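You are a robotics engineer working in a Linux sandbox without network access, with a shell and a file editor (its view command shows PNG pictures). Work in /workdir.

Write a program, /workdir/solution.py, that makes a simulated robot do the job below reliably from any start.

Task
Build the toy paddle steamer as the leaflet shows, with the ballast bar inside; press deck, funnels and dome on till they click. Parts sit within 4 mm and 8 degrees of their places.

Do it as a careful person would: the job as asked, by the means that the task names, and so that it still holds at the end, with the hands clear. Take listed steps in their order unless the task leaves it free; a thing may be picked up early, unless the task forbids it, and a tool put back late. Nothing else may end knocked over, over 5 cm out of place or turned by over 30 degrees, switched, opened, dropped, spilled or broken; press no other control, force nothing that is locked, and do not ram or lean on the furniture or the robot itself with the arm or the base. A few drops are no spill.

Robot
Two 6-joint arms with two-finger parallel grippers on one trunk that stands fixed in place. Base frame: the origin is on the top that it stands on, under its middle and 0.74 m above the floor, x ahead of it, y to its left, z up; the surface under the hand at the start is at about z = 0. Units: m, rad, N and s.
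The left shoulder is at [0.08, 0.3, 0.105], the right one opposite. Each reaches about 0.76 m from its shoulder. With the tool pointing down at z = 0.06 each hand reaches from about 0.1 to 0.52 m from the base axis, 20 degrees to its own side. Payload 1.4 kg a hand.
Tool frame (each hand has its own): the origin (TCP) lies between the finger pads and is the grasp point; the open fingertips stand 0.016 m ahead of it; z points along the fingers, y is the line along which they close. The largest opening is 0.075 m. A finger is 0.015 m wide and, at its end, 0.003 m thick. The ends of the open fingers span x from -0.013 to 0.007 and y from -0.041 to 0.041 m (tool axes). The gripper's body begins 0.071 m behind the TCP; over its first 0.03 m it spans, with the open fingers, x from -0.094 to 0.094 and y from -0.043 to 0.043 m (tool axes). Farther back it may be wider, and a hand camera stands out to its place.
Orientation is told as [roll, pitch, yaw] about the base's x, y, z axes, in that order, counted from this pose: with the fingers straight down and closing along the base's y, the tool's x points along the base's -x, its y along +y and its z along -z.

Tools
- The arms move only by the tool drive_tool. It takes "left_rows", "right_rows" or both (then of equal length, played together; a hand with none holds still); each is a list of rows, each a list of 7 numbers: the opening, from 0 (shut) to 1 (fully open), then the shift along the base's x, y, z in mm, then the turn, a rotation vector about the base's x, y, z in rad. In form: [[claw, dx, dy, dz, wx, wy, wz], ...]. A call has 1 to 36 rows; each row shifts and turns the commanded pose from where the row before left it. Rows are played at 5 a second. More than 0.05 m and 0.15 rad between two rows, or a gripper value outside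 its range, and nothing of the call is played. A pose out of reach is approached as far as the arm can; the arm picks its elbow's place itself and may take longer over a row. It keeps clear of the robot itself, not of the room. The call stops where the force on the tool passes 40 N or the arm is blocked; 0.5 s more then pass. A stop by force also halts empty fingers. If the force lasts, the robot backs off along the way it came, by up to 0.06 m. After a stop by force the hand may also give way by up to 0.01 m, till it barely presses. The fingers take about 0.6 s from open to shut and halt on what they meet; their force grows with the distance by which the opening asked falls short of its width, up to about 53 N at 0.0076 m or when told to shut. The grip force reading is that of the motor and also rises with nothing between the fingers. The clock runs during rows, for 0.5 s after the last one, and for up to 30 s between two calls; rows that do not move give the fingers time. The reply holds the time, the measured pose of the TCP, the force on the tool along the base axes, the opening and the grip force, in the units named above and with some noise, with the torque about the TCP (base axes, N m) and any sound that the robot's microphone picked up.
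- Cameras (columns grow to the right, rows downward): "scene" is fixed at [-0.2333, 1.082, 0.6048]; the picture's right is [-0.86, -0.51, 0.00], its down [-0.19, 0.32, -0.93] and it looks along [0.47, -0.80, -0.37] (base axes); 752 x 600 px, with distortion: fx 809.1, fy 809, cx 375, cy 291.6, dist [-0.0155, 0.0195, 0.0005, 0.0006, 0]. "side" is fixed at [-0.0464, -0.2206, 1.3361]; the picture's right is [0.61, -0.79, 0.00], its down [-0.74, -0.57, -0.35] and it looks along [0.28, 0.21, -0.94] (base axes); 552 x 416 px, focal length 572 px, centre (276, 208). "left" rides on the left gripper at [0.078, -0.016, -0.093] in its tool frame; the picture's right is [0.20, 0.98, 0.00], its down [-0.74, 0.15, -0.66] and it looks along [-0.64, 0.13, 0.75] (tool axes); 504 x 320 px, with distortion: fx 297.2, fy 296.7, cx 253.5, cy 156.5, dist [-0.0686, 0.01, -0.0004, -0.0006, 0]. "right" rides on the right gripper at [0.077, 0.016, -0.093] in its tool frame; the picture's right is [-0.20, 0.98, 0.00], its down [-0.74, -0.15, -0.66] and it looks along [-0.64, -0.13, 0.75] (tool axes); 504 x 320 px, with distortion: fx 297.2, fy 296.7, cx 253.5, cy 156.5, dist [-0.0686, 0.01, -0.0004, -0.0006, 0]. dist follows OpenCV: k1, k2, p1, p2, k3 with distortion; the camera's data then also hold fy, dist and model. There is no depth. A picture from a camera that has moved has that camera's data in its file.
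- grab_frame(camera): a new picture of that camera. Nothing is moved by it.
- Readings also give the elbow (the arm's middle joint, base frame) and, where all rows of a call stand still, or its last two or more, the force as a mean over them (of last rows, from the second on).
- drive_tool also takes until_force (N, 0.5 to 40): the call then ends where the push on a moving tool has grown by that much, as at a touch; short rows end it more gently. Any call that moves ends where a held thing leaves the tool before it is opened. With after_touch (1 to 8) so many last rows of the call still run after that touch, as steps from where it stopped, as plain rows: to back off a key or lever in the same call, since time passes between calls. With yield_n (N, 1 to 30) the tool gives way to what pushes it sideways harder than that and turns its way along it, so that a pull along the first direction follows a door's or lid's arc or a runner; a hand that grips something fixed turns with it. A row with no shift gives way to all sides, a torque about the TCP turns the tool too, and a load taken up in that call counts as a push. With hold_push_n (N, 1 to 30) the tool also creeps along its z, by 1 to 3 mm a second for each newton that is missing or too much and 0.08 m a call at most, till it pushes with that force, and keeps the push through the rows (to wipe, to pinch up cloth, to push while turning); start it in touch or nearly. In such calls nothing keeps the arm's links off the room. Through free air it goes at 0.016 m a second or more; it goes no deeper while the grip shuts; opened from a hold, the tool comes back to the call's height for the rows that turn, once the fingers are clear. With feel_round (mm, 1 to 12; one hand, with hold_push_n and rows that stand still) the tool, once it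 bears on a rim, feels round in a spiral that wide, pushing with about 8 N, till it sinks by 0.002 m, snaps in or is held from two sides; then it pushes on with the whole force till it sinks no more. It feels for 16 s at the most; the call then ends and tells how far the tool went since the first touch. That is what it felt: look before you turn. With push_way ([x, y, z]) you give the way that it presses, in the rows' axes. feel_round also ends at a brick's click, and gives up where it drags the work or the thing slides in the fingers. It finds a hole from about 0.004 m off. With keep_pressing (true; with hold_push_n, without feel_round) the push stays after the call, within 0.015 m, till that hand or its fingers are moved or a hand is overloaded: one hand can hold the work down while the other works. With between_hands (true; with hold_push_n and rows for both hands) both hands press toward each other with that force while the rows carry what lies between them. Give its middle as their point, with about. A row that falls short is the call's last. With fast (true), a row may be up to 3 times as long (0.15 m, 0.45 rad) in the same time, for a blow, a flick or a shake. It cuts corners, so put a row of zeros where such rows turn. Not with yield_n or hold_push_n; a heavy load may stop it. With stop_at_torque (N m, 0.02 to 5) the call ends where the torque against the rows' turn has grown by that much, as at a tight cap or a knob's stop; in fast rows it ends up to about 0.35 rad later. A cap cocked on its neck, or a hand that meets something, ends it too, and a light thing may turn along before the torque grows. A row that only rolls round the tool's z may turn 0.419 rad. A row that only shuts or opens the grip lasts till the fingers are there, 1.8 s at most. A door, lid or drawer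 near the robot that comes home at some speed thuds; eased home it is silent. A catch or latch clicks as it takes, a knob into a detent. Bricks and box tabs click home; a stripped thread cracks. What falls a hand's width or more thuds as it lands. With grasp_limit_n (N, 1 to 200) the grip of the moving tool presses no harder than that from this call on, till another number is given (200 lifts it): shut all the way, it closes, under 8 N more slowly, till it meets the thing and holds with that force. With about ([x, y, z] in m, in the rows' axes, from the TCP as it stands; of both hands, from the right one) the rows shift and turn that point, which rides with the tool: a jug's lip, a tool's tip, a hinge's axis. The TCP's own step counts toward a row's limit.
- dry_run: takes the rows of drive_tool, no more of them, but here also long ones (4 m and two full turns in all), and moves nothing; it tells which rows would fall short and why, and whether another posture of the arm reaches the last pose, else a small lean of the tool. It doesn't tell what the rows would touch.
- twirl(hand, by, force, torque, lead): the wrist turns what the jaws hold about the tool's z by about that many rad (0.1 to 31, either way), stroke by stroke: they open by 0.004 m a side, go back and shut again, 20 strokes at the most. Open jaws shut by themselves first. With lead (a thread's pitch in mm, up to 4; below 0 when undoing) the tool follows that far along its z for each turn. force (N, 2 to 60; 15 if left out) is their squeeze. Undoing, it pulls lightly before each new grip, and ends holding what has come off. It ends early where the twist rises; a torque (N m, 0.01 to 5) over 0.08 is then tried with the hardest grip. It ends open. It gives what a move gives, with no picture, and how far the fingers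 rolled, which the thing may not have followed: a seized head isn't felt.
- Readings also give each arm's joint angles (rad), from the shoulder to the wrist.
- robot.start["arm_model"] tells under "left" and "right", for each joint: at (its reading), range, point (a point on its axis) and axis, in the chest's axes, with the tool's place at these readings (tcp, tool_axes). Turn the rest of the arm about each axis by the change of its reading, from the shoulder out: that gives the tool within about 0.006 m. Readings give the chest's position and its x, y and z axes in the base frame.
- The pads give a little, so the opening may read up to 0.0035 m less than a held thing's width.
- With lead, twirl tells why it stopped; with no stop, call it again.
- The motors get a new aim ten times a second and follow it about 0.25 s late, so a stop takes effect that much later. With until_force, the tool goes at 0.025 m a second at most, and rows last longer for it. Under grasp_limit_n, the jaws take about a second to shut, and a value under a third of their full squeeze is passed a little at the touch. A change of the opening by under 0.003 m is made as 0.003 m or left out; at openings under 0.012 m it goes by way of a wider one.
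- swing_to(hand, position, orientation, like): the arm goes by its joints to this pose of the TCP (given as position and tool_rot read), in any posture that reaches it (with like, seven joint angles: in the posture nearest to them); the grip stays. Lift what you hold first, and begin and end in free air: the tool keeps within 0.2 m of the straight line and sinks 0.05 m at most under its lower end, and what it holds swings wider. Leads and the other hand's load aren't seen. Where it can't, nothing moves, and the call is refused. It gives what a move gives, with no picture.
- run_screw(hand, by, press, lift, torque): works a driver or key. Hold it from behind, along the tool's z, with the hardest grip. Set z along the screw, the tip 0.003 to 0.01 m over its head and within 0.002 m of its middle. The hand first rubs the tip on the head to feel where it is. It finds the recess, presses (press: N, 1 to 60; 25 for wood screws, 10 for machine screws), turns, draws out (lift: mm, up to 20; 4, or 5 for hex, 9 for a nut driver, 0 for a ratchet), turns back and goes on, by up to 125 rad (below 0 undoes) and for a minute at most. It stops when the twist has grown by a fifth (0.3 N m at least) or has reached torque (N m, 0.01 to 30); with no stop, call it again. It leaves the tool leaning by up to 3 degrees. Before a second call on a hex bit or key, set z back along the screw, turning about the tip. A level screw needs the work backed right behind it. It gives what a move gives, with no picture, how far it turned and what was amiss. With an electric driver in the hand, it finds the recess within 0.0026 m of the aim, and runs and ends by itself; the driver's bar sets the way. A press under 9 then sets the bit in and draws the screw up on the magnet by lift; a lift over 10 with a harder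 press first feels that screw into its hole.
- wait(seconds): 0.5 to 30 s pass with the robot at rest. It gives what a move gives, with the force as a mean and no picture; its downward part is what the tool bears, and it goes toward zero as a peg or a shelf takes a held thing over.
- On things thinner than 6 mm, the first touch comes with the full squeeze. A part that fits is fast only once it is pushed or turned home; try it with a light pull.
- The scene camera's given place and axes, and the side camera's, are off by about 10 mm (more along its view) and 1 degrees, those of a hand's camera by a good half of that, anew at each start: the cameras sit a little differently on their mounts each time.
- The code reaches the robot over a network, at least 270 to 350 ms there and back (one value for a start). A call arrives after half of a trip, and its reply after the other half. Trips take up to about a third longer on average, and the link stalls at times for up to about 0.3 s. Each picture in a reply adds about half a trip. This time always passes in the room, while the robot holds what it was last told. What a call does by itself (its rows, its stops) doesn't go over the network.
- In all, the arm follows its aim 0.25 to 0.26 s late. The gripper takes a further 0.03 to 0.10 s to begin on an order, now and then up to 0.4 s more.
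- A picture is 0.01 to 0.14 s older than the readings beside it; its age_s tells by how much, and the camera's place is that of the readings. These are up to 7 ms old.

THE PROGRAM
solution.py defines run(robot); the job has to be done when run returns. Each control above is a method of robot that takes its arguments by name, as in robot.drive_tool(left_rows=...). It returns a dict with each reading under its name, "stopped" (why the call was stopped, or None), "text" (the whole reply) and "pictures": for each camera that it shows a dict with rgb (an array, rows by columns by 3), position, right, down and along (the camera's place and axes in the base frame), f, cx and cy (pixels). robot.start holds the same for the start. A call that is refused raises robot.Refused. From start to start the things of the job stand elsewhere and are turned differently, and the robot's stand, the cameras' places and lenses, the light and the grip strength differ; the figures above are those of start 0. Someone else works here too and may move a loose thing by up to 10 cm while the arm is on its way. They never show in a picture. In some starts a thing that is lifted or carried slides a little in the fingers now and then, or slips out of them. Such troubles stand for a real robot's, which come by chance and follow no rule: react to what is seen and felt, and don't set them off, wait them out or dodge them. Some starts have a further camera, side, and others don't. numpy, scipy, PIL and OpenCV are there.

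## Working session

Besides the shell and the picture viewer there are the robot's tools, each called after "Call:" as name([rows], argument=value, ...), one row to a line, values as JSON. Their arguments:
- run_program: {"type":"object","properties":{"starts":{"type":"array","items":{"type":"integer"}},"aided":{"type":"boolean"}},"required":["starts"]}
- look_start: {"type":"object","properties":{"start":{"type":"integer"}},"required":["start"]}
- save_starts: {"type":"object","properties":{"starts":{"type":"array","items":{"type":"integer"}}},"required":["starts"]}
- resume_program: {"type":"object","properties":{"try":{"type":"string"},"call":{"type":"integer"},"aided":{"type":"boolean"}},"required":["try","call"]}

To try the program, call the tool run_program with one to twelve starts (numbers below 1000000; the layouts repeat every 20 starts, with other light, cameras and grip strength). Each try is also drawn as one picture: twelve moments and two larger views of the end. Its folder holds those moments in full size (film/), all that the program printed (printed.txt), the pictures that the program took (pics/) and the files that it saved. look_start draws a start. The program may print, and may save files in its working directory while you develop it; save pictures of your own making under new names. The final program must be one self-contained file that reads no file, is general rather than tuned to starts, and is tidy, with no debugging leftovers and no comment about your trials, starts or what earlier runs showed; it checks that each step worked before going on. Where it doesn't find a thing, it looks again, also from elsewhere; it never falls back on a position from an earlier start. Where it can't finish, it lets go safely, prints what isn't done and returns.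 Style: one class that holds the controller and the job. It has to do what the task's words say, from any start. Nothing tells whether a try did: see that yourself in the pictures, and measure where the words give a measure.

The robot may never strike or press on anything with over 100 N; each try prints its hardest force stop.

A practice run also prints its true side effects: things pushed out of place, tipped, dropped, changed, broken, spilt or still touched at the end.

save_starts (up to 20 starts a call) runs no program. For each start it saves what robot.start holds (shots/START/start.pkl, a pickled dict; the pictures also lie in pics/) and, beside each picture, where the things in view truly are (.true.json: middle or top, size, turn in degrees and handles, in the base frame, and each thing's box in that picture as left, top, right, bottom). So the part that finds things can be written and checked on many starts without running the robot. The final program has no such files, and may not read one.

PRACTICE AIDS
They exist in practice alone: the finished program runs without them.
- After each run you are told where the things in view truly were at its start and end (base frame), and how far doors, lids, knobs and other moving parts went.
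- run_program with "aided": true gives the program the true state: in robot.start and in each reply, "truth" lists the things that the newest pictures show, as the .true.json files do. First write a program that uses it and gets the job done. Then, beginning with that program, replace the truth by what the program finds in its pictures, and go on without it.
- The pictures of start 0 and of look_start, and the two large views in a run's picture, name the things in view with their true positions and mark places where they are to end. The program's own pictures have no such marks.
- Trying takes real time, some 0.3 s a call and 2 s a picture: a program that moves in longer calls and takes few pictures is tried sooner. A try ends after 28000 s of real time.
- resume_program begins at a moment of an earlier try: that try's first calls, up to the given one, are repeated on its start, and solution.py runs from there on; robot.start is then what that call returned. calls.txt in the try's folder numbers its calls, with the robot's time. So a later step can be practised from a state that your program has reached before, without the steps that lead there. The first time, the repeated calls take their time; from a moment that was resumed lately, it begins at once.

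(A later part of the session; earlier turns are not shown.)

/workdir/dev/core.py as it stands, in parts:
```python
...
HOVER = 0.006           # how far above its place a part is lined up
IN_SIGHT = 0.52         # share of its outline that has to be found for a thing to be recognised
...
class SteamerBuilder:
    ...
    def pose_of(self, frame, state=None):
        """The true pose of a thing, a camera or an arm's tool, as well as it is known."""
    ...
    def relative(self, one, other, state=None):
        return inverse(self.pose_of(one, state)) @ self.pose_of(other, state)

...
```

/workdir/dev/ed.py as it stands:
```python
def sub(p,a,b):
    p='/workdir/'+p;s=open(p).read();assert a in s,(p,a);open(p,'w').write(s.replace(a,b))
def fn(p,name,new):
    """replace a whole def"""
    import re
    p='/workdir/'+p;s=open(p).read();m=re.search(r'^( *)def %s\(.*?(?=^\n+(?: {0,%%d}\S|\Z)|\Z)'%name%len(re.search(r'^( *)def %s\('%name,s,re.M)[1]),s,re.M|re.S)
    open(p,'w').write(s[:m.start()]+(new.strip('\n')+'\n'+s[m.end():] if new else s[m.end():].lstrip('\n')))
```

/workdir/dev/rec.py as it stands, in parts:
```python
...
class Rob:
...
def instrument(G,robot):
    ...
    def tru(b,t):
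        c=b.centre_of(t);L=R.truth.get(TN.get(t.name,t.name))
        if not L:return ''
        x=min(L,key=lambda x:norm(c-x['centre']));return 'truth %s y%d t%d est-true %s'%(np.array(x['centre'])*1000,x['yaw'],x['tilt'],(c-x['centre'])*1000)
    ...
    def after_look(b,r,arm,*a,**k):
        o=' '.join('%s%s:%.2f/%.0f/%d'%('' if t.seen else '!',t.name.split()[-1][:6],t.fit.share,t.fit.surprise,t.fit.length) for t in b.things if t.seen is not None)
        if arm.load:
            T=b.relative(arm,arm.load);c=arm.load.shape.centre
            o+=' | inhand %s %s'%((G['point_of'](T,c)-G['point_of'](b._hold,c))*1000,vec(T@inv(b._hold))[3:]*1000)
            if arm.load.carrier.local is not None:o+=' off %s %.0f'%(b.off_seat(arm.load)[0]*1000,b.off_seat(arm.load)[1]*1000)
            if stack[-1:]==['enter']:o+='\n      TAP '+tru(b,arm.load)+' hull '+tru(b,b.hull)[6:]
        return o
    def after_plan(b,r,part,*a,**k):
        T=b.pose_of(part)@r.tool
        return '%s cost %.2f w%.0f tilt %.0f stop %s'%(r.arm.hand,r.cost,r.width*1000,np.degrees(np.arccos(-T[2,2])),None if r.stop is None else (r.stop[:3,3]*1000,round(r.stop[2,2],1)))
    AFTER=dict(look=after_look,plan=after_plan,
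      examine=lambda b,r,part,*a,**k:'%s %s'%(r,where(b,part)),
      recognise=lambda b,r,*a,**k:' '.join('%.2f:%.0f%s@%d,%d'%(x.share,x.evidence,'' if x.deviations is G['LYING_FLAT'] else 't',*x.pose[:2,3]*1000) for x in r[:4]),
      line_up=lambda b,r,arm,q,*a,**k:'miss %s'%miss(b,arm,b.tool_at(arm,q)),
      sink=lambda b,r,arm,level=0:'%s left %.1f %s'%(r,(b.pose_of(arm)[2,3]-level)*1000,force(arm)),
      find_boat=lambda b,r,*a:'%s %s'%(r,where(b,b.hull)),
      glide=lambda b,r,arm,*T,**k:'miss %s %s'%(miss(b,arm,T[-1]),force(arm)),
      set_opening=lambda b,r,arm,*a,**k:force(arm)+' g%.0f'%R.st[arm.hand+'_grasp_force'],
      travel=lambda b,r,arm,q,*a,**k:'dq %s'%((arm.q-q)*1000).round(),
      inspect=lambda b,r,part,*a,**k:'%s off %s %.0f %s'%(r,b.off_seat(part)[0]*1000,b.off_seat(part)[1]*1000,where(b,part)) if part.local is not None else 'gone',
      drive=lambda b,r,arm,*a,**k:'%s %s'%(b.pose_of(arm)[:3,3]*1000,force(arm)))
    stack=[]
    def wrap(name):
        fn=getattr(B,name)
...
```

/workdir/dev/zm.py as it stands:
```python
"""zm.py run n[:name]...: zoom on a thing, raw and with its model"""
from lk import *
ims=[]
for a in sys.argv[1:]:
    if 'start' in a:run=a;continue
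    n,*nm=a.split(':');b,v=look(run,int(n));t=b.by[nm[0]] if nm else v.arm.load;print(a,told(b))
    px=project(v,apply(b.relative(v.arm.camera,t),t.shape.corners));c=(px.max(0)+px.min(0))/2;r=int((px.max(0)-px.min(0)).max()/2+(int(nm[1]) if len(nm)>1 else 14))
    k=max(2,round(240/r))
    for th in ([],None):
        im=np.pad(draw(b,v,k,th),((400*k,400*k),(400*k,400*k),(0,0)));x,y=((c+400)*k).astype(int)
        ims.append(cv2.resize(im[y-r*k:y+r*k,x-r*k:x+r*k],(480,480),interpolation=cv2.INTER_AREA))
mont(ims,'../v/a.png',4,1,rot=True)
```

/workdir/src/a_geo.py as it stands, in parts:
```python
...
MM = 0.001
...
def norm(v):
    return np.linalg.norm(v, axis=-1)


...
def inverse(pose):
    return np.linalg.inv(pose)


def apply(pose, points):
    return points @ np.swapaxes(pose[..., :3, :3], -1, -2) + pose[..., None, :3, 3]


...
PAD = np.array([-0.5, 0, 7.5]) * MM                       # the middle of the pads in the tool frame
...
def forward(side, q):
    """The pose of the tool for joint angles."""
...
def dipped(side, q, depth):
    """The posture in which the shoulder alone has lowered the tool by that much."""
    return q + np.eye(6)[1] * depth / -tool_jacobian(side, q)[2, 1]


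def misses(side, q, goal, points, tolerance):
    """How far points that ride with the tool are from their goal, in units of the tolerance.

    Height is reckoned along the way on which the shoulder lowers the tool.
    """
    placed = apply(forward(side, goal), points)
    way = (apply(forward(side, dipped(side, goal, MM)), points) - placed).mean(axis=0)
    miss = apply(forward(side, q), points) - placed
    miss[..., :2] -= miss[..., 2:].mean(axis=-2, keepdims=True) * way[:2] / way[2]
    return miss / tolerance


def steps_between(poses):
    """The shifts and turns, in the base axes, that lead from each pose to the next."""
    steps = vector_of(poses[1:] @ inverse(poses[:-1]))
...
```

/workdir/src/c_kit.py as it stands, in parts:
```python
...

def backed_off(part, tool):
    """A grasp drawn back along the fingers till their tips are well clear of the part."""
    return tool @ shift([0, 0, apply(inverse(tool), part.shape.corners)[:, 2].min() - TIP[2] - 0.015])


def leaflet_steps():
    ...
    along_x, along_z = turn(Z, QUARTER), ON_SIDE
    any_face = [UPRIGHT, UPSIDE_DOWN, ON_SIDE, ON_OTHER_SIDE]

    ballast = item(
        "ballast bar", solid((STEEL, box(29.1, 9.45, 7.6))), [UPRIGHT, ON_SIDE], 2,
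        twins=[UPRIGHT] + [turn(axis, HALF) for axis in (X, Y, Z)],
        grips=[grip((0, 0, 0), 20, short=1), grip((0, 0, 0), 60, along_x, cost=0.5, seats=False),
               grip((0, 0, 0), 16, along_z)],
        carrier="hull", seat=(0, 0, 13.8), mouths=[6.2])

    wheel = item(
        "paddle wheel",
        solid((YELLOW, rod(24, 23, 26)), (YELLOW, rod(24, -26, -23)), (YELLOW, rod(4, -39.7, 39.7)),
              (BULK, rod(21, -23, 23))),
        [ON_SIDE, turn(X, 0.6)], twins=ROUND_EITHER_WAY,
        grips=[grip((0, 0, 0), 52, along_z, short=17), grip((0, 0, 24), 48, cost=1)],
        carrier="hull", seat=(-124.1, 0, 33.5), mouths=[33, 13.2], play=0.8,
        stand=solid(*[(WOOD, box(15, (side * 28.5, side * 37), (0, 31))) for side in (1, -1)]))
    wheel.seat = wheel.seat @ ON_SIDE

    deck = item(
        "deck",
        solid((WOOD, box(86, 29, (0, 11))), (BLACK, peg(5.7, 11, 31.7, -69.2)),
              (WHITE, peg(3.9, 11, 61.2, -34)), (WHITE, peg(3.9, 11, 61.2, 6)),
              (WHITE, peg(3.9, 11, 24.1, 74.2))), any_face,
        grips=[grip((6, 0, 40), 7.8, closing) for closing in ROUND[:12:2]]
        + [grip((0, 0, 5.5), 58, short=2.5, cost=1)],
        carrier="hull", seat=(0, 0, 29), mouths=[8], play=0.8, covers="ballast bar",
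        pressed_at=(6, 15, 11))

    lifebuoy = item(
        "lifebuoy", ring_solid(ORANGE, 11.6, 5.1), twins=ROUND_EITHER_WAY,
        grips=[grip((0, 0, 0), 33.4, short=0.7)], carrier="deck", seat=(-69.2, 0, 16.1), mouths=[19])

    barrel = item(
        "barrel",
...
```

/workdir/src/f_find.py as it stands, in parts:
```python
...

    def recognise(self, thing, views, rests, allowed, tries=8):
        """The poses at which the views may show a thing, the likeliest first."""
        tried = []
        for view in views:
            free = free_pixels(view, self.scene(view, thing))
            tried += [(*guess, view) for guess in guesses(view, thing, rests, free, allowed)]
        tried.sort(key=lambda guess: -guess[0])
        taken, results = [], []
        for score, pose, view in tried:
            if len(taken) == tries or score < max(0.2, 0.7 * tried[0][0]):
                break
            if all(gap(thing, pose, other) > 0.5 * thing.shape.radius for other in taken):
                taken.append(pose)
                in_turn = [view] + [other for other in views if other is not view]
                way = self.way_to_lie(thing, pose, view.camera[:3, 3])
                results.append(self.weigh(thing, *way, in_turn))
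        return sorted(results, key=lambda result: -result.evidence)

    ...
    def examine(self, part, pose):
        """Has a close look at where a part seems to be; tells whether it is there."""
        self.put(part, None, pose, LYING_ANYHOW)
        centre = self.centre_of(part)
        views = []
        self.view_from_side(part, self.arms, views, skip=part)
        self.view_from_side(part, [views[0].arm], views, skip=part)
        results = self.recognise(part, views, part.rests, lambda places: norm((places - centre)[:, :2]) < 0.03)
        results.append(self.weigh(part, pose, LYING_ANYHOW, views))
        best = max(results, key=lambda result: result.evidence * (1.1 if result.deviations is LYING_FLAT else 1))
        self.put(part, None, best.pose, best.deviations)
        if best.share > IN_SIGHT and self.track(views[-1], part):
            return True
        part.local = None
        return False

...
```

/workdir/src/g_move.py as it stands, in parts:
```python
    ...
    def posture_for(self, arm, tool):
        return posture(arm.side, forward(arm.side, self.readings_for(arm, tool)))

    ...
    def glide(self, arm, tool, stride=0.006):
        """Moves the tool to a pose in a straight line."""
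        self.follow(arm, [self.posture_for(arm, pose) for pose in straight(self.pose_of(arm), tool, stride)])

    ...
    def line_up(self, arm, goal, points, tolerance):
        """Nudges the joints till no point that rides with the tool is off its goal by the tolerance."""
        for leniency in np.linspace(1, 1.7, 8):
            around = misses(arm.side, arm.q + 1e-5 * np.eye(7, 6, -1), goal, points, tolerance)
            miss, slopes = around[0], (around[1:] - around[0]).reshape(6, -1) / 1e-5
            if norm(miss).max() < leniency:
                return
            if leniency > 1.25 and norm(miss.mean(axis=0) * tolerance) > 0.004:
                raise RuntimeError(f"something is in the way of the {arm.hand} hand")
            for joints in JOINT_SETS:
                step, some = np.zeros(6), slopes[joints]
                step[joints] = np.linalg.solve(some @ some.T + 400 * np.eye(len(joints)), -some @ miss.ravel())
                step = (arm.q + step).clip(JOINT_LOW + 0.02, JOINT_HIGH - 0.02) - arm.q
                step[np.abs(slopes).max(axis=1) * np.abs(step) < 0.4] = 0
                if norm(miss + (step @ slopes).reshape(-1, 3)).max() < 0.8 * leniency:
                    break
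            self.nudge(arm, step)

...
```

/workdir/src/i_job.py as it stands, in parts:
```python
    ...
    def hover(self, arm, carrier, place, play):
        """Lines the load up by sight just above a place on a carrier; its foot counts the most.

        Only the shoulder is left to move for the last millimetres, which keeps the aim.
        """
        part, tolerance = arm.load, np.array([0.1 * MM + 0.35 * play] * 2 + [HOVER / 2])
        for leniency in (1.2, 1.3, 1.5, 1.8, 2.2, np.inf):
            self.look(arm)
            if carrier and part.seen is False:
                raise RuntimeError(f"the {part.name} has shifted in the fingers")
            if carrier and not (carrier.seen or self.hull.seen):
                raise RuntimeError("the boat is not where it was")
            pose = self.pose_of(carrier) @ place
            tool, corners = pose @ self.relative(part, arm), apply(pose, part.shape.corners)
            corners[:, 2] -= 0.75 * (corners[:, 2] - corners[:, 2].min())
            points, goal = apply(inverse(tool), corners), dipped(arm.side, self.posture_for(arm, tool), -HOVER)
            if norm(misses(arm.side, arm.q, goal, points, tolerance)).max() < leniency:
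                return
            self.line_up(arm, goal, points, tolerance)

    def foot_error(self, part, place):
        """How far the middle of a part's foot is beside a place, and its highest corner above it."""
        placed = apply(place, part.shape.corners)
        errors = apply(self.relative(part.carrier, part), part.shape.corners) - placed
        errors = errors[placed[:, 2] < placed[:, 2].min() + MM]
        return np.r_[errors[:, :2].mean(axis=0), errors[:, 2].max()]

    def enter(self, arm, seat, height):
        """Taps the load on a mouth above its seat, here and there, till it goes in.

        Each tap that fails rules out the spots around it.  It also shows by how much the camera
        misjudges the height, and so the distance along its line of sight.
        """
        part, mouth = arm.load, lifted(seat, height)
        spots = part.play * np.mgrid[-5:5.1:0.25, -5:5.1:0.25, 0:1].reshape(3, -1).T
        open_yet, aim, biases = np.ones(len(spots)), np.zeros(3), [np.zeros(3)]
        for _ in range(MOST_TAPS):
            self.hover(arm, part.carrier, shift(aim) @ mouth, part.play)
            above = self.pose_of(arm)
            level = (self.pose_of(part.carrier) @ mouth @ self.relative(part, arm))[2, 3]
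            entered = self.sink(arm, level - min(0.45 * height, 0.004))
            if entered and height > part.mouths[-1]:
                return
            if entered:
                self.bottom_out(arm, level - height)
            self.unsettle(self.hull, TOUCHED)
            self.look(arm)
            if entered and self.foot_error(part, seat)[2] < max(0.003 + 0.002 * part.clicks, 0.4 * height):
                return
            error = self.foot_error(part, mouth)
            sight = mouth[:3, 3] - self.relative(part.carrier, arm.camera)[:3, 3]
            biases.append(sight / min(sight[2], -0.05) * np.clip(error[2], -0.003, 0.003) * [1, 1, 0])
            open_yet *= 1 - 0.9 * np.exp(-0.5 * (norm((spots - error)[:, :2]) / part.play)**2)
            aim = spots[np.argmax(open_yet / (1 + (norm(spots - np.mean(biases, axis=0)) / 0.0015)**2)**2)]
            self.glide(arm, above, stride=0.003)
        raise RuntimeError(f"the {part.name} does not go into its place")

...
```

View /workdir/v/a.png

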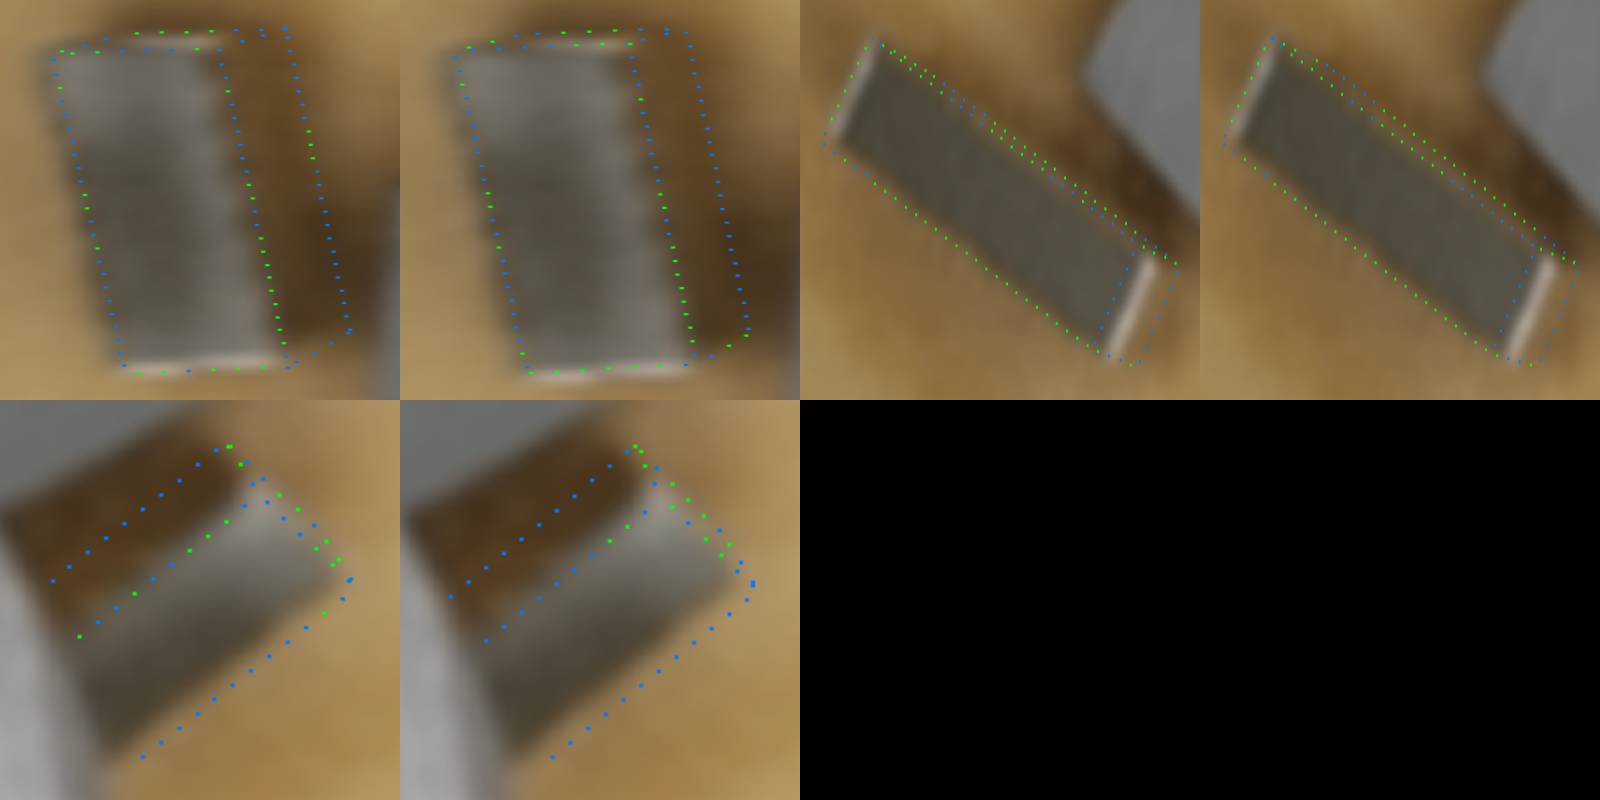

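```bash
cd /workdir/dev && python3 - <<'EOF'
from ed import *
fn('src/a_geo.py','misses','''
def misses(side, q, goal, points, tolerance):
    """How far points that ride with the tool are from their goal, and in a last row how much it leans.

    All is in units of the tolerance, with heights taken along the way on which the shoulder lowers
    the tool.  A lean counts like the miss that it makes over 20 mm.
    """
    tool, target = forward(side, q), forward(side, goal)
    way = (apply(forward(side, dipped(side, goal, MM)) - target, points)).mean(axis=0)
    miss = apply(tool - target, points)
    miss[..., :2] -= miss[..., 2:].mean(axis=-2, keepdims=True) * way[:2] / way[2]
    lean = 0.02 * (tool - target)[..., None, :3, :3] @ target[2, :3]
    return np.concatenate([miss, lean], axis=-2) / tolerance
''')
sub('src/g_move.py','norm(miss.mean(axis=0) * tolerance)','norm(miss[:-1].mean(axis=0) * tolerance)')
sub('src/c_kit.py','mouths=[6.2])','mouths=[7], play=0.5)')
sub('src/c_kit.py','mouths=[8], play=0.8','mouths=[8], play=0.6')
sub('src/c_kit.py','mouths=[33, 13.2], play=0.8','mouths=[33, 13.2], play=0.7')
sub('src/c_kit.py','''def backed_off(part, tool):''','''def foot_of(part, pose):
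    """The corners of a part that are lowest in that pose."""
    heights = apply(pose, part.shape.corners)[:, 2]
    return part.shape.corners[heights < heights.min() + MM]


def backed_off(part, tool):''')
sub('src/i_job.py','''            pose = self.pose_of(carrier) @ place
            tool, corners = pose @ self.relative(part, arm), apply(pose, part.shape.corners)
            corners[:, 2] -= 0.75 * (corners[:, 2] - corners[:, 2].min())
            points, goal = apply(inverse(tool), corners), dipped(arm.side, self.posture_for(arm, tool), -HOVER)
''','''            hold = self.relative(arm, part)
            tool = self.pose_of(carrier) @ place @ inverse(hold)
            goal, points = dipped(arm.side, self.posture_for(arm, tool), -HOVER), apply(hold, foot_of(part, place))
''')
sub('src/i_job.py','''just above a place on a carrier; its foot counts the most.''','''just above a place on a carrier.''')
sub('src/i_job.py','''        placed = apply(place, part.shape.corners)
        errors = apply(self.relative(part.carrier, part), part.shape.corners) - placed
        errors = errors[placed[:, 2] < placed[:, 2].min() + MM]
''','''        errors = apply(self.relative(part.carrier, part) - place, foot_of(part, place))
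''')
sub('src/i_job.py','''            above = self.pose_of(arm)
            level = (''','''            above, level = arm.q, (''')
sub('src/i_job.py','''            self.glide(arm, above, stride=0.003)
''','''            self.line_up(arm, above, PAD[None], 0.002)
''')
sub('src/i_job.py','np.mean(biases, axis=0)) / 0.0015)**2)**2)]','np.mean(biases, axis=0)) / MM)**2)**2)]')
sub('src/i_job.py','np.zeros(3), [np.zeros(3)]','np.zeros(3), [np.zeros(3)] * 2')
sub('src/i_job.py','1 - 0.9 * np.exp(-0.5 * (norm((spots - error)[:, :2]) / part.play)**2)','1 - 0.85 * np.exp(-(norm((spots - error)[:, :2]) / part.play)**2)')
sub('src/f_find.py','def recognise(self, thing, views, rests, allowed, tries=8):','def recognise(self, thing, views, rests, allowed):')
sub('src/f_find.py','''            if len(taken) == tries or score < max(0.2, 0.7 * tried[0][0]):
''','''            most, weakest = (8, 0.7) if any(result.share > 0.68 for result in results) else (30, 0.5)
            if len(taken) >= most or score < max(0.2, weakest * tried[0][0]):
''')
sub('src/f_find.py','''        if best.share > IN_SIGHT and self.track''','''        colourless = part.shape.pieces[0].paint == STEEL
        if best.share > IN_SIGHT + 0.12 * colourless and self.track''')
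sub('dev/rec.py',"""
            if stack[-1:]==['enter']:o+='\\n      TAP '+tru(b,arm.load)+' hull '+tru(b,b.hull)[6:]""","")
sub('dev/rec.py',"""      find_boat=""","""      foot_error=lambda b,r,part,place:'%s turn %s %s'%(r*1000,vec(b.relative(part.carrier,part)@inv(place))[3:]*1000,tru(b,part)),
      find_boat=""")
EOF
sh mk.sh dev/tail.py; cd ../runs; sed -n '/> locate mast/,$p' 017_start23/log.txt | sed -E 's/ (funnel|wheel|cabin|deck|roof|bar):[^ ]+//g' | sed -n 15,62p | cut -c1-150; grep -E "plan|EXC|inspect|!!" 017_start2[03]/log.txt | cut -c1-220
```

```text
> carry right hull #346 t=626
> enter right 0.018 #348 t=640
 look right #349 hull:0.86/2/470 mast:0.67/6/83 | inhand [ 0.9 -0.2  0.4] [ 7.8 35.2  1.4] off [-2.5 -1.5 33.3] 37
      TAP truth [ 293. -129.  120.] y151 t4 est-true [0.7 1.  0.3] hull [293. -19.  37.] y-89 t0 est-true [0.5 1.2 0.4]
 line_up right #356x7 miss [-0.1  0.1  0.5 -5.4  0.4 -2. ]
 look right #357 hull:0.85/3/513 mast:0.59/4/85 | inhand [ 0.7 -0.1  0.4] [ 9.3 30.8  1.6] off [-1.  -0.5 24.5] 22
      TAP truth [ 295. -131.  112.] y151 t3 est-true [-0.3  1.5 -0.5] hull [293. -19.  37.] y-89 t0 est-true [0.5 1.2 0.4]
 line_up right #359x2 miss [-0.1  0.4  1.1 -8.8 -3.3  0.3]
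 look right #360 hull:0.84/1/501 mast:0.60/5/83 | inhand [ 0.8 -0.1  0.4] [ 7.3 35.6  1.3] off [ 0.3  0.5 25. ] 26
      TAP truth [ 296. -132.  112.] y151 t3 est-true [-0.3  1.2 -0. ] hull [293. -19.  37.] y-89 t0 est-true [0.5 1.2 0.4]
 line_up right #362x2 miss [-0.2  0.5  0.8 -8.9 -3.7 -2. ]
 look right #363 hull:0.85/2/506 mast:0.62/7/87 | inhand [ 1.  -0.   0.7] [ 2.2 52.3  0.4] off [-0.2  0.  24.2] 32
      TAP truth [ 295. -131.  112.] y151 t3 est-true [ 0.2  0.7 -0.8] hull [293. -19.  37.] y-89 t0 est-true [0.5 1.2 0.4]
 line_up right #368x5 miss [-0.4 -0.1  2.3  3.  -4.9  4.6]
 look right #369 hull:0.86/3/511 mast:0.63/1/90 | inhand [0.1 0.  0.1] [-0.1  7.5  0. ] off [ 0.3  0.4 26.1] 33
      TAP truth [ 295. -132.  113.] y151 t2 est-true [0.6 1.3 0. ] hull [293. -19.  37.] y-89 t0 est-true [0.5 1.2 0.4]
 line_up right #371x2 miss [-0.   0.2 -1.7 -7.7 -0.3 -2. ]
 look right #372 hull:0.84/2/521 mast:0.62/0/86 | inhand [ 0.1 -0.   0.1] [-0.4  7.5 -0. ] off [-0.2  0.2 22.4] 21
      TAP truth [ 295. -131.  110.] y151 t2 est-true [ 0.4  0.8 -0.6] hull [293. -19.  37.] y-89 t0 est-true [0.5 1.2 0.4]
 sink right 0.129 #375x3 True left -2.1 F[-1.1 -2.7  0.2] w15.0
 glide right #376 miss [ 0.2 -0.2 -0.1  1.4 -0.6  0.1] F[0.4 0.8 4.1] w15.0
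 sink right 0.111 #378x2 False left 3.7 F[-3.5 -3.6  4.6] w15.0
 look right #379 hull:0.79/3/514 mast:0.65/0/72 | inhand [ 0.1 -0.   0.1] [0.3 5.9 0.1] off [-1.   0.2  0.2] 25
      TAP truth [ 295. -131.   87.] y151 t2 est-true [0.4 1.7 0.2] hull [293. -19.  37.] y-89 t0 est-true [0.4 1.4 0.4]
glide right #380 miss [ 1.5 -0.9 -0.9  0.8  2.5 -5.1] F[-0.4 -0.5 -4.5] w15.0
> carry right hull #380 t=689
> enter right 0.018 #381 t=692
 look right #382 hull:0.86/2/512 mast:0.65/0/81 | inhand [0.1 0.  0. ] [-0.1  4.6 -0. ] off [-0.9 -0.5 34. ] 7
      TAP truth [ 294. -130.  121.] y151 t1 est-true [ 0.6  0.6 -0. ] hull [294. -19.  37.] y-89 t0 est-true [-0.6  1.4  0.4]
 line_up right #387x5 miss [-0.2  0.3 -0.5 -1.1 -0.8  0.1]
 look right #388 hull:0.85/2/512 mast:0.59/0/88 | inhand [0.1 0.  0.1] [-0.2  5.9 -0. ] off [-1.  -0.3 23.3] 26
      TAP truth [ 295. -130.  111.] y151 t2 est-true [-0.1  0.7 -0.7] hull [294. -19.  37.] y-89 t0 est-true [-0.6  1.4  0.4]
 line_up right #396x8 miss [-0.5  0.1 -0.4 -1.4 -2.7 -2.8]
 look right #397 hull:0.85/2/517 mast:0.59/0/85 | inhand [0.1 0.  0.1] [-0.3  6.2 -0. ] off [-0.3 -0.2 23.3] 26
      TAP truth [ 295. -131.  111.] y151 t2 est-true [ 0.   1.  -0.7] hull [294. -19.  37.] y-89 t0 est-true [-0.6  1.3  0.4]
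 line_up right #405x8 miss [ 0.2  0.2 -0.3 -2.2 -4.9 -1.9]
 look right #406 hull:0.85/1/511 mast:0.58/0/87 | inhand [0.1 0.  0.1] [-0.4  5.8 -0. ] off [-0.5  0.4 23.5] 28
      TAP truth [ 295. -131.  111.] y151 t2 est-true [ 0.5  1.2 -0.6] hull [294. -19.  37.] y-89 t0 est-true [-0.6  1.3  0.4]
 line_up right #414x8 miss [-0.2  0.2 -0.9 -1.7 -0.5 -0.2]
 look right #415 hull:0.85/1/514 mast:0.60/0/87 | inhand [0.1 0.  0.1] [-0.5  6.  -0.1] off [-0.  -0.  23.2] 24
      TAP truth [ 295. -131.  110.] y151 t2 est-true [0.2 0.8 0.2] hull [294. -19.  37.] y-89 t0 est-true [-0.6  1.4  0.4]
 sink right 0.129 #418x3 True left -3.7 F[-1.5 -1.8 -0.5] w15.0
 glide right #419 miss [-0.3  0.1  0.1 -0.6 -1.8 -1.5] F[0.6 0.8 3.3] w15.0
 sink right 0.111 #421x2 False left 3.9 F[-3.6 -3.7  5.8] w15.0
 look right #422 hull:0.77/2/495 mast:0.67/0/72 | inhand [ 0.1 -0.   0. ] [0.2 5.1 0. ] off [-0.8  0.6  0.1] 27
      TAP truth [ 296. -131.   87.] y151 t2 est-true [-0.2  1.4  0.1] hull [294. -19.  37.] y-89 t0 est-true [-0.5  1.2  0.4]
glide right #423 miss [-0.2 -1.  -2.  -5.2  4.7 -0.9] F[-3.3 -2.7 -3.8] w15.0
> carry right hull #423 t=757
017_start20/log.txt:plan ballast bar #58 left cost 0.71 w20 tilt 2 stop None
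017_start20/log.txt: EXC enter left 0.0062 RuntimeError('the ballast bar does not go into its place')
017_start20/log.txt:inspect ballast bar left #368x4 None off [-2.  -0.3  2.7] 23 [344.6  87.5  25.9] y-89 t1 truth [345.  88.  23.] y91 t0 est-true [-0.4 -0.5  2.9]
017_start20/log.txt:plan mast #373 right cost 0.16 w15 tilt 9 stop None
017_start20/log.txt:inspect mast right #470x3 None off [-0.1  0.1  0.4] 1 [346.4 -31.7  87.4] y-89 t0 truth [346. -31.  87.] y60 t0 est-true [ 0.4 -0.7  0.4]
017_start23/log.txt:plan ballast bar #58 left cost 5.79 w20 tilt 26 stop None
017_start23/log.txt:inspect ballast bar left #329x4 None off [ 0.5  0.1 -0.6] 31 [292.8 -13.2  22.6] y-89 t2 truth [293. -14.  23.] y-89 t0 est-true [-0.2  0.8 -0.4]
017_start23/log.txt:plan mast #333 right cost 0.08 w15 tilt 7 stop None
017_start23/log.txt:inspect mast right #460x3 None off [0.1 0.4 0.6] 7 [ 296.  -130.6   87.5] y-89 t0 truth [ 296. -131.   87.] y151 t0 est-true [-0.   0.4  0.5]
```

```bash
cd /workdir/dev; export OMP_NUM_THREADS=1; grep -B5 "^inspect ballast" ../runs/017_start20/log.txt | cut -c1-150; python3 zm.py 017_start23 357 017_start20 365 368 68; cat mf.py | head -70
```

```text
> let_go left #361 t=598
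 set_opening left 0.0296 #363 F[ 2.1 -0.8 -1. ] w29.7 g0
 glide left #364 miss [-1.   2.2 -0.5  6.7  6.6 -0.3] F[-0.4  0.9 -4. ] w29.7
 look left #365 hull:0.89/1/201 bar:0.95/3/82 funnel:0.78/2/144
 look left #368 hull:0.80/14/359 bar:0.91/4/67 funnel:0.80/0/17
inspect ballast bar left #368x4 None off [-2.  -0.3  2.7] 23 [344.6  87.5  25.9] y-89 t1 truth [345.  88.  23.] y91 t0 est-true [-0.4 -0.5  2.9]
357 hull:0.85/3/513 bar:0.84/2/56 mast:0.59/4/85
365 hull:0.89/1/201 bar:0.95/3/82 funnel:0.78/2/144
"""fit model dimensions: mf.py name..."""
from er import *
def hoops(r,a,b,c,d):return (BLACK,rod(r,a,b)),(BLACK,rod(r,c,d))
M=dict(
 bar=(lambda a,b:solid((STEEL,box(29.8,a,b))),[9.8,7.8]),
 barrel=(lambda e,k,a,w,H:solid((GREEN,lathe([(e,0),(10,k),(10,H-k),(e,H)])),*hoops(10.3,a-w/2,a+w/2,H-a-w/2,H-a+w/2),(HOLE,rod(4.4,-0.05,5))),[9.2,5,6.2,1.4,26]),
 mast=(lambda r,z,R,Z,y,h,t,c:solid((BLUE,lathe([(r-c,0),(r,c),(r,z)])),(BLUE,rod(R,z,Z)),(YELLOW,lathe([(y,Z),(y,h),(t,79.8)]))),[3.8,52.6,7.8,65.6,6,75.1,3,0.7]),
 funnel=(lambda r,a,b,h,H:solid((BLACK,rod(r,0,43.8)),(YELLOW,rod(r+.15,a,b)),(HOLE,rod(h,-0.05,5)),(HOLE,rod(H,39,43.85))),[10.9,26.8,36,4.2,7.5]),
 dome=(lambda a,b,c,d,e,f:solid((RED,lathe([(18.9,0),(18.9,a),(b,c),(d,e),(1,f)]))),[8.2,13.5,13,7,16.1,18.3]),
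 wheelhouse=(lambda h,r,p,w,a,b:solid((WHITE,box(15.9,15.9,(0,h))),(WHITE,peg(r,h,p)),(BLACK,box(w,16.1,(a,b))),(BLACK,box(16.1,w,(a,b)))),[29.8,3.9,37.8,11,17.3,26.1]),
 deck=(lambda t,a,b,c,r,R:solid((WOOD,box(86,29,(0,t))),(BLACK,peg(R,t,a,-69.2)),(WHITE,peg(r,t,b,-34)),(WHITE,peg(r,t,b,6)),(WHITE,peg(r,t,c,74.2))),[11.8,31.8,61,24,3.9,5.7]),
 wheel=(lambda a,b,r,l:solid((YELLOW,rod(24,a,b)),(YELLOW,rod(24,-b,-a)),(YELLOW,rod(r,-l,l)),(BULK,rod(21,-a,a))),[23,26,4,39.7]),
)
D=pickle.load(open('mf.pkl','rb'))
def views(name,cnt=20):
    d=D[name];V=[]
    key={}
    for x in d:key.setdefault((x['run'],tuple((x['pose'][:3,3]@x['pose'][:3,:3]/0.012).round())),x)
    d=sorted(sorted(key.values(),key=lambda x:-x['length'])[:cnt],key=lambda x:x['run'])
    for x in d:
        b,v=look(x['run'],x['n']);t=[t for t in b.things if t.name==x['name']][0]
        V.append((v,x,leeway(t,b.pose_of(t),np.array([2,2,2,30,30,30])*.001),b.scene(v,t)))
    return V
def score(shape,V,full=False):
    F=[]
    for v,x,cov,oth in V:
        f=Record(pose=x['pose'])
        for _ in range(3 if full else 1):f=fine_match(v,outline(v,shape,f.pose,oth,2),f.pose,np.zeros(6),inverse(cov),1.4,1)
        if full:x['pose']=f.pose
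        E=outline(v,shape,f.pose,oth,1.0);p,s=edges_near(v,E,3);f.sc=max((s*np.exp(-.5*((p-o*E.outward[:,None])/0.9)**2)).sum(1)@E.weights for o in(-.2,0,.2,.4))/E.weights.sum()
        F.append(f)
    if full:
        e=[(norm(point_of(f.pose,shape.centre))/x['dist']-1,x['held']) for f,(v,x,c,o) in zip(F,V) if x['dist']]
        print('   sc %.3f'%np.mean([f.sc for f in F]),'share %.3f min %.2f'%(np.mean([f.share for f in F]),min(f.share for f in F)),'depth% held',np.array([a for a,h in e if h])*100,'other',np.array([a for a,h in e if not h])*100)
    return np.mean([f.sc for f in F])
if __name__=='__main__':
  for name in sys.argv[1:]:
    V=views(name);print(name,len(V));score([t for t in leaflet_steps() if t.name.endswith(name)][0].shape,V,True)
    if name not in M:continue
    fn,p=M[name];p=np.array(p,float);score(fn(*p),V,True)
    for h in(0.4,0.3,0.2):
        for i in range(len(p)):
            s=[score(fn(*(p+k*h*np.eye(len(p))[i])),V) for k in(-1,0,1)];c=s[0]-2*s[1]+s[2]
            p[i]+=h*(np.clip((s[0]-s[2])/c/2,-1,1) if c<0 else np.argmax(s)-1)
        print(' ',p.round(2).tolist());score(fn(*p),V,True)Traceback (most recent call last):
  File "/workdir/dev/zm.py", line 7, in <module>
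    px=project(v,apply(b.relative(v.arm.camera,t),t.shape.corners));c=(px.max(0)+px.min(0))/2;r=int((px.max(0)-px.min(0)).max()/2+(int(nm[1]) if len(nm)>1 else 14))
                                                  ^^^^^^^
AttributeError: 'NoneType' object has no attribute 'shape'
```

View /workdir/v/a.png

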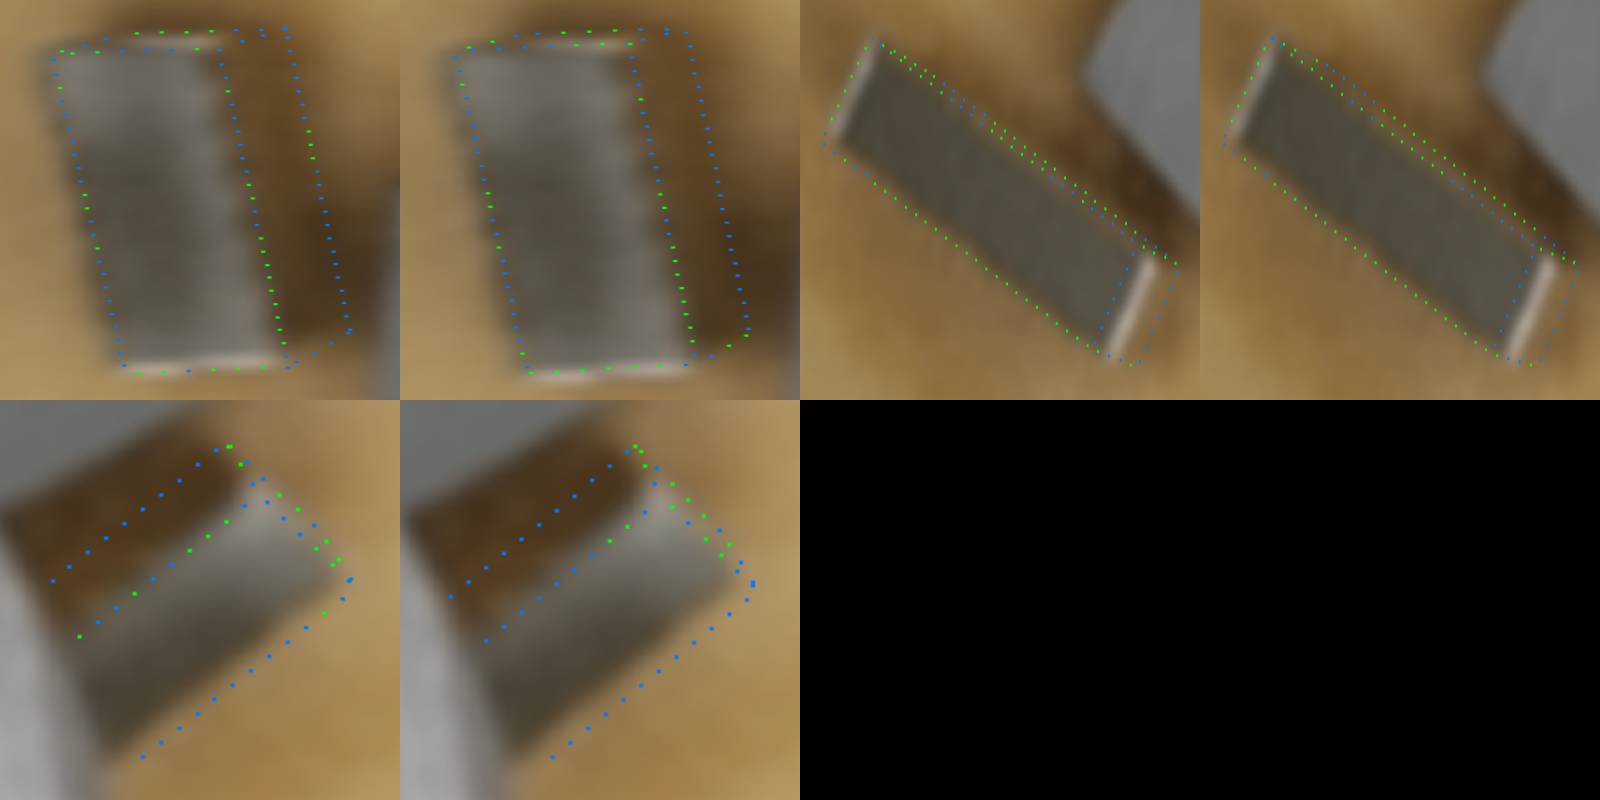

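```bash
cd /workdir/dev; export OMP_NUM_THREADS=1; python3 zm.py 017_start23 357 017_start20 365:ballast 368:ballast 68 >/dev/null
```

```text
(no output)
```

View /workdir/v/a.png

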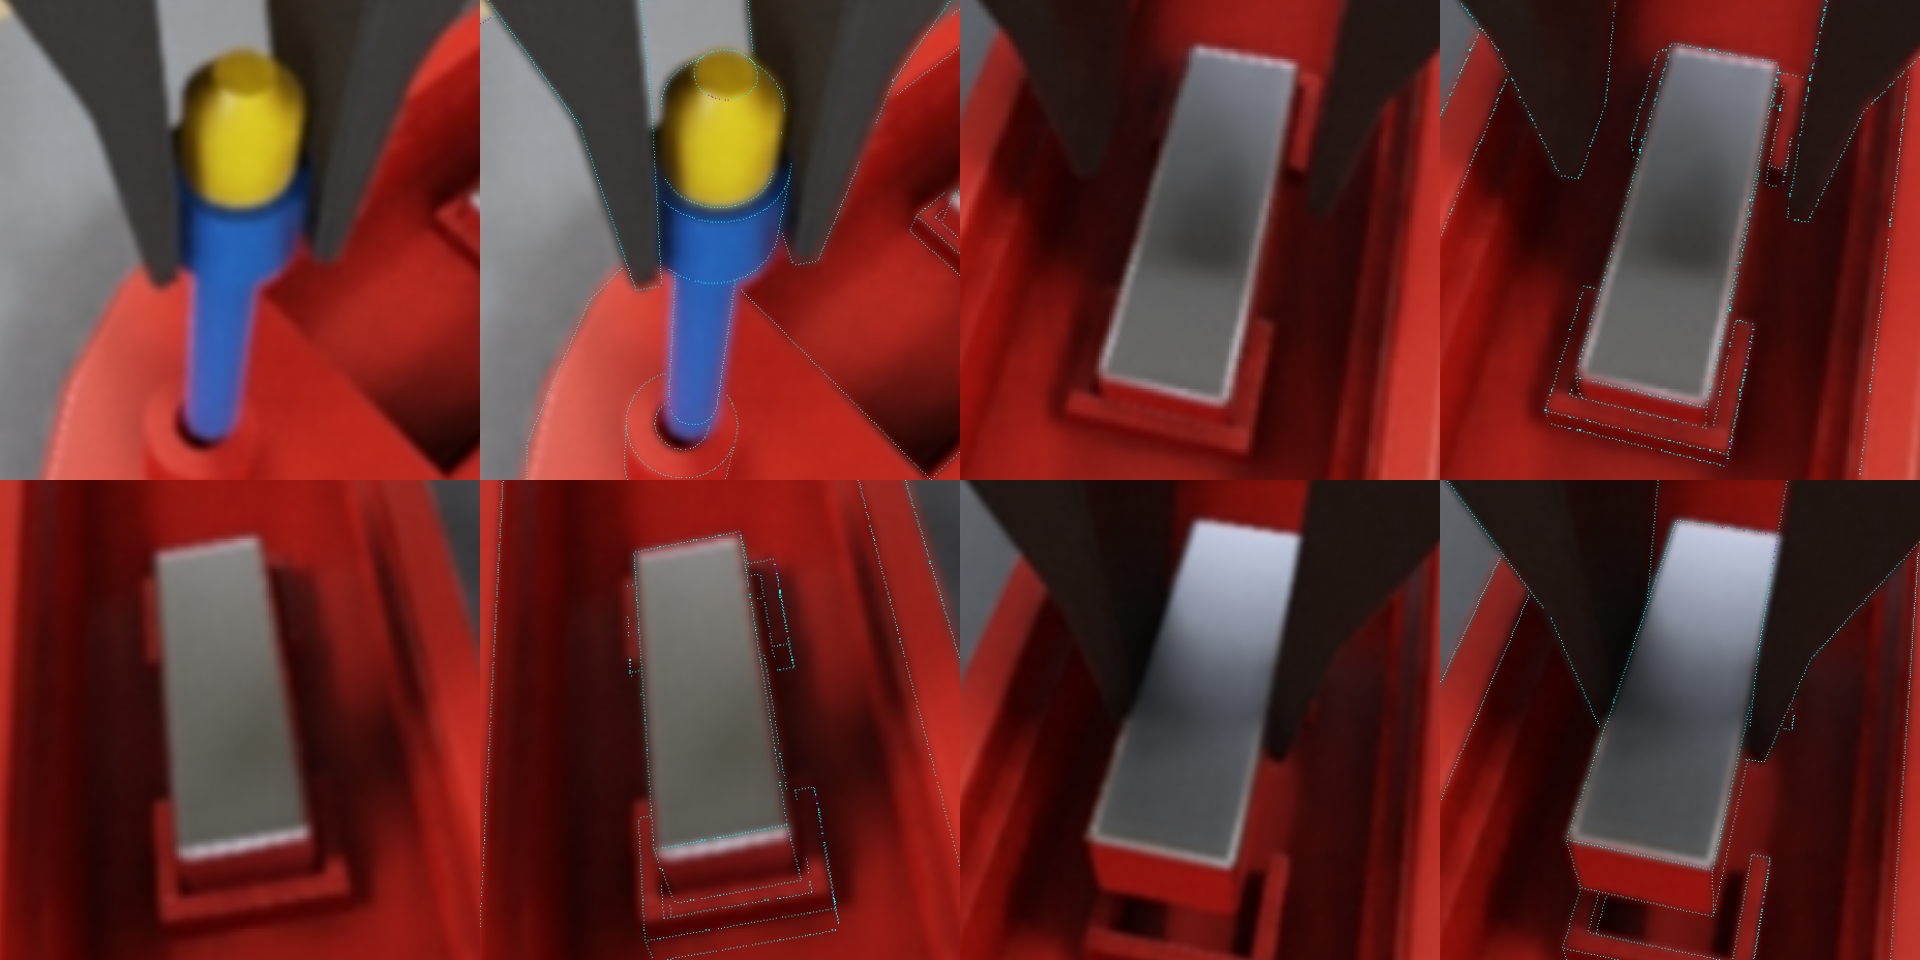

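```bash
cd /workdir/dev; export OMP_NUM_THREADS=1; tail -n 3 ../runs/017_start2[03]/log.txt | cut -c1-120; grep -A7 "> locate mast" ../runs/017_start23/log.txt | cut -c1-120;  python3 zm.py 017_start23 460:mast 458:mast 017_start20 470:mast 468:mast >/dev/null; cat mf0.py
```

```text
==> ../runs/017_start20/log.txt <==
 look right #468 hull:0.83/1/125 mast:0.58/0/58
 look right #470 hull:0.84/1/526 bar:0.88/2/50 mast:0.74/0/65
inspect mast right #470x3 None off [-0.1  0.1  0.4] 1 [346.4 -31.7  87.4] y-89 t0 truth [346. -31.  87.] y60 t0 est-true

==> ../runs/017_start23/log.txt <==
 look right #458 hull:0.85/1/514 bar:0.88/0/44 mast:0.51/0/66
 look right #460 hull:0.84/3/247 bar:0.89/1/43 mast:0.56/1/69
inspect mast right #460x3 None off [0.1 0.4 0.6] 7 [ 296.  -130.6   87.5] y-89 t0 truth [ 296. -131.   87.] y151 t0 est-
> locate mast #329 t=584
  look left mast #331 hull:0.95/0/84
  look left mast #333 hull:0.90/1/108
  recognise mast #333 0.58:11t@231,-212
 examine mast #333x4 True [ 223.9 -211.1   50.9] y-0 t7 truth [ 225. -210.   49.] y-90 t0 est-true [-1.1 -1.1  1.9]
plan mast #333 right cost 0.08 w15 tilt 7 stop None
> pick_up mast #333 t=595
 look right #336 wheelh:0.80/1/80 mast:0.68/7/78
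"""collect close views per part"""
from er import *
import os
D={}
for run in sys.argv[1:]:
    for n in looks(run):
        if n<50:continue
        b,v=look(run,n);th=true(b,b.hull)
        for t in b.things:
            if t.seen is None or t.fit.length<45 or t.fit.share<0.4:continue
            tp=true(b,t)
            if tp is None:continue
            c=b.centre_of(t);ray=unit(c-v.camera[:3,3]);dist=None
            if norm(c-tp)>0.012:continue
            if th is not None and b.hull.seen and b.hull.fit.length>200 and t is not b.hull: dist=norm(c-v.camera[:3,3])-((c-tp)-(b.centre_of(b.hull)-th))@ray
            D.setdefault(t.name.split()[-1],[]).append(dict(run=run,n=n,name=t.name,pose=b.relative(v.arm.camera,t),dist=dist,held=t is v.arm.load,aboard=b.aboard(t),length=t.fit.length,share=t.fit.share))
pickle.dump(D,open('mf.pkl','wb'));print({k:(len(d),sum(x['dist'] is not None for x in d)) for k,d in D.items()})
```

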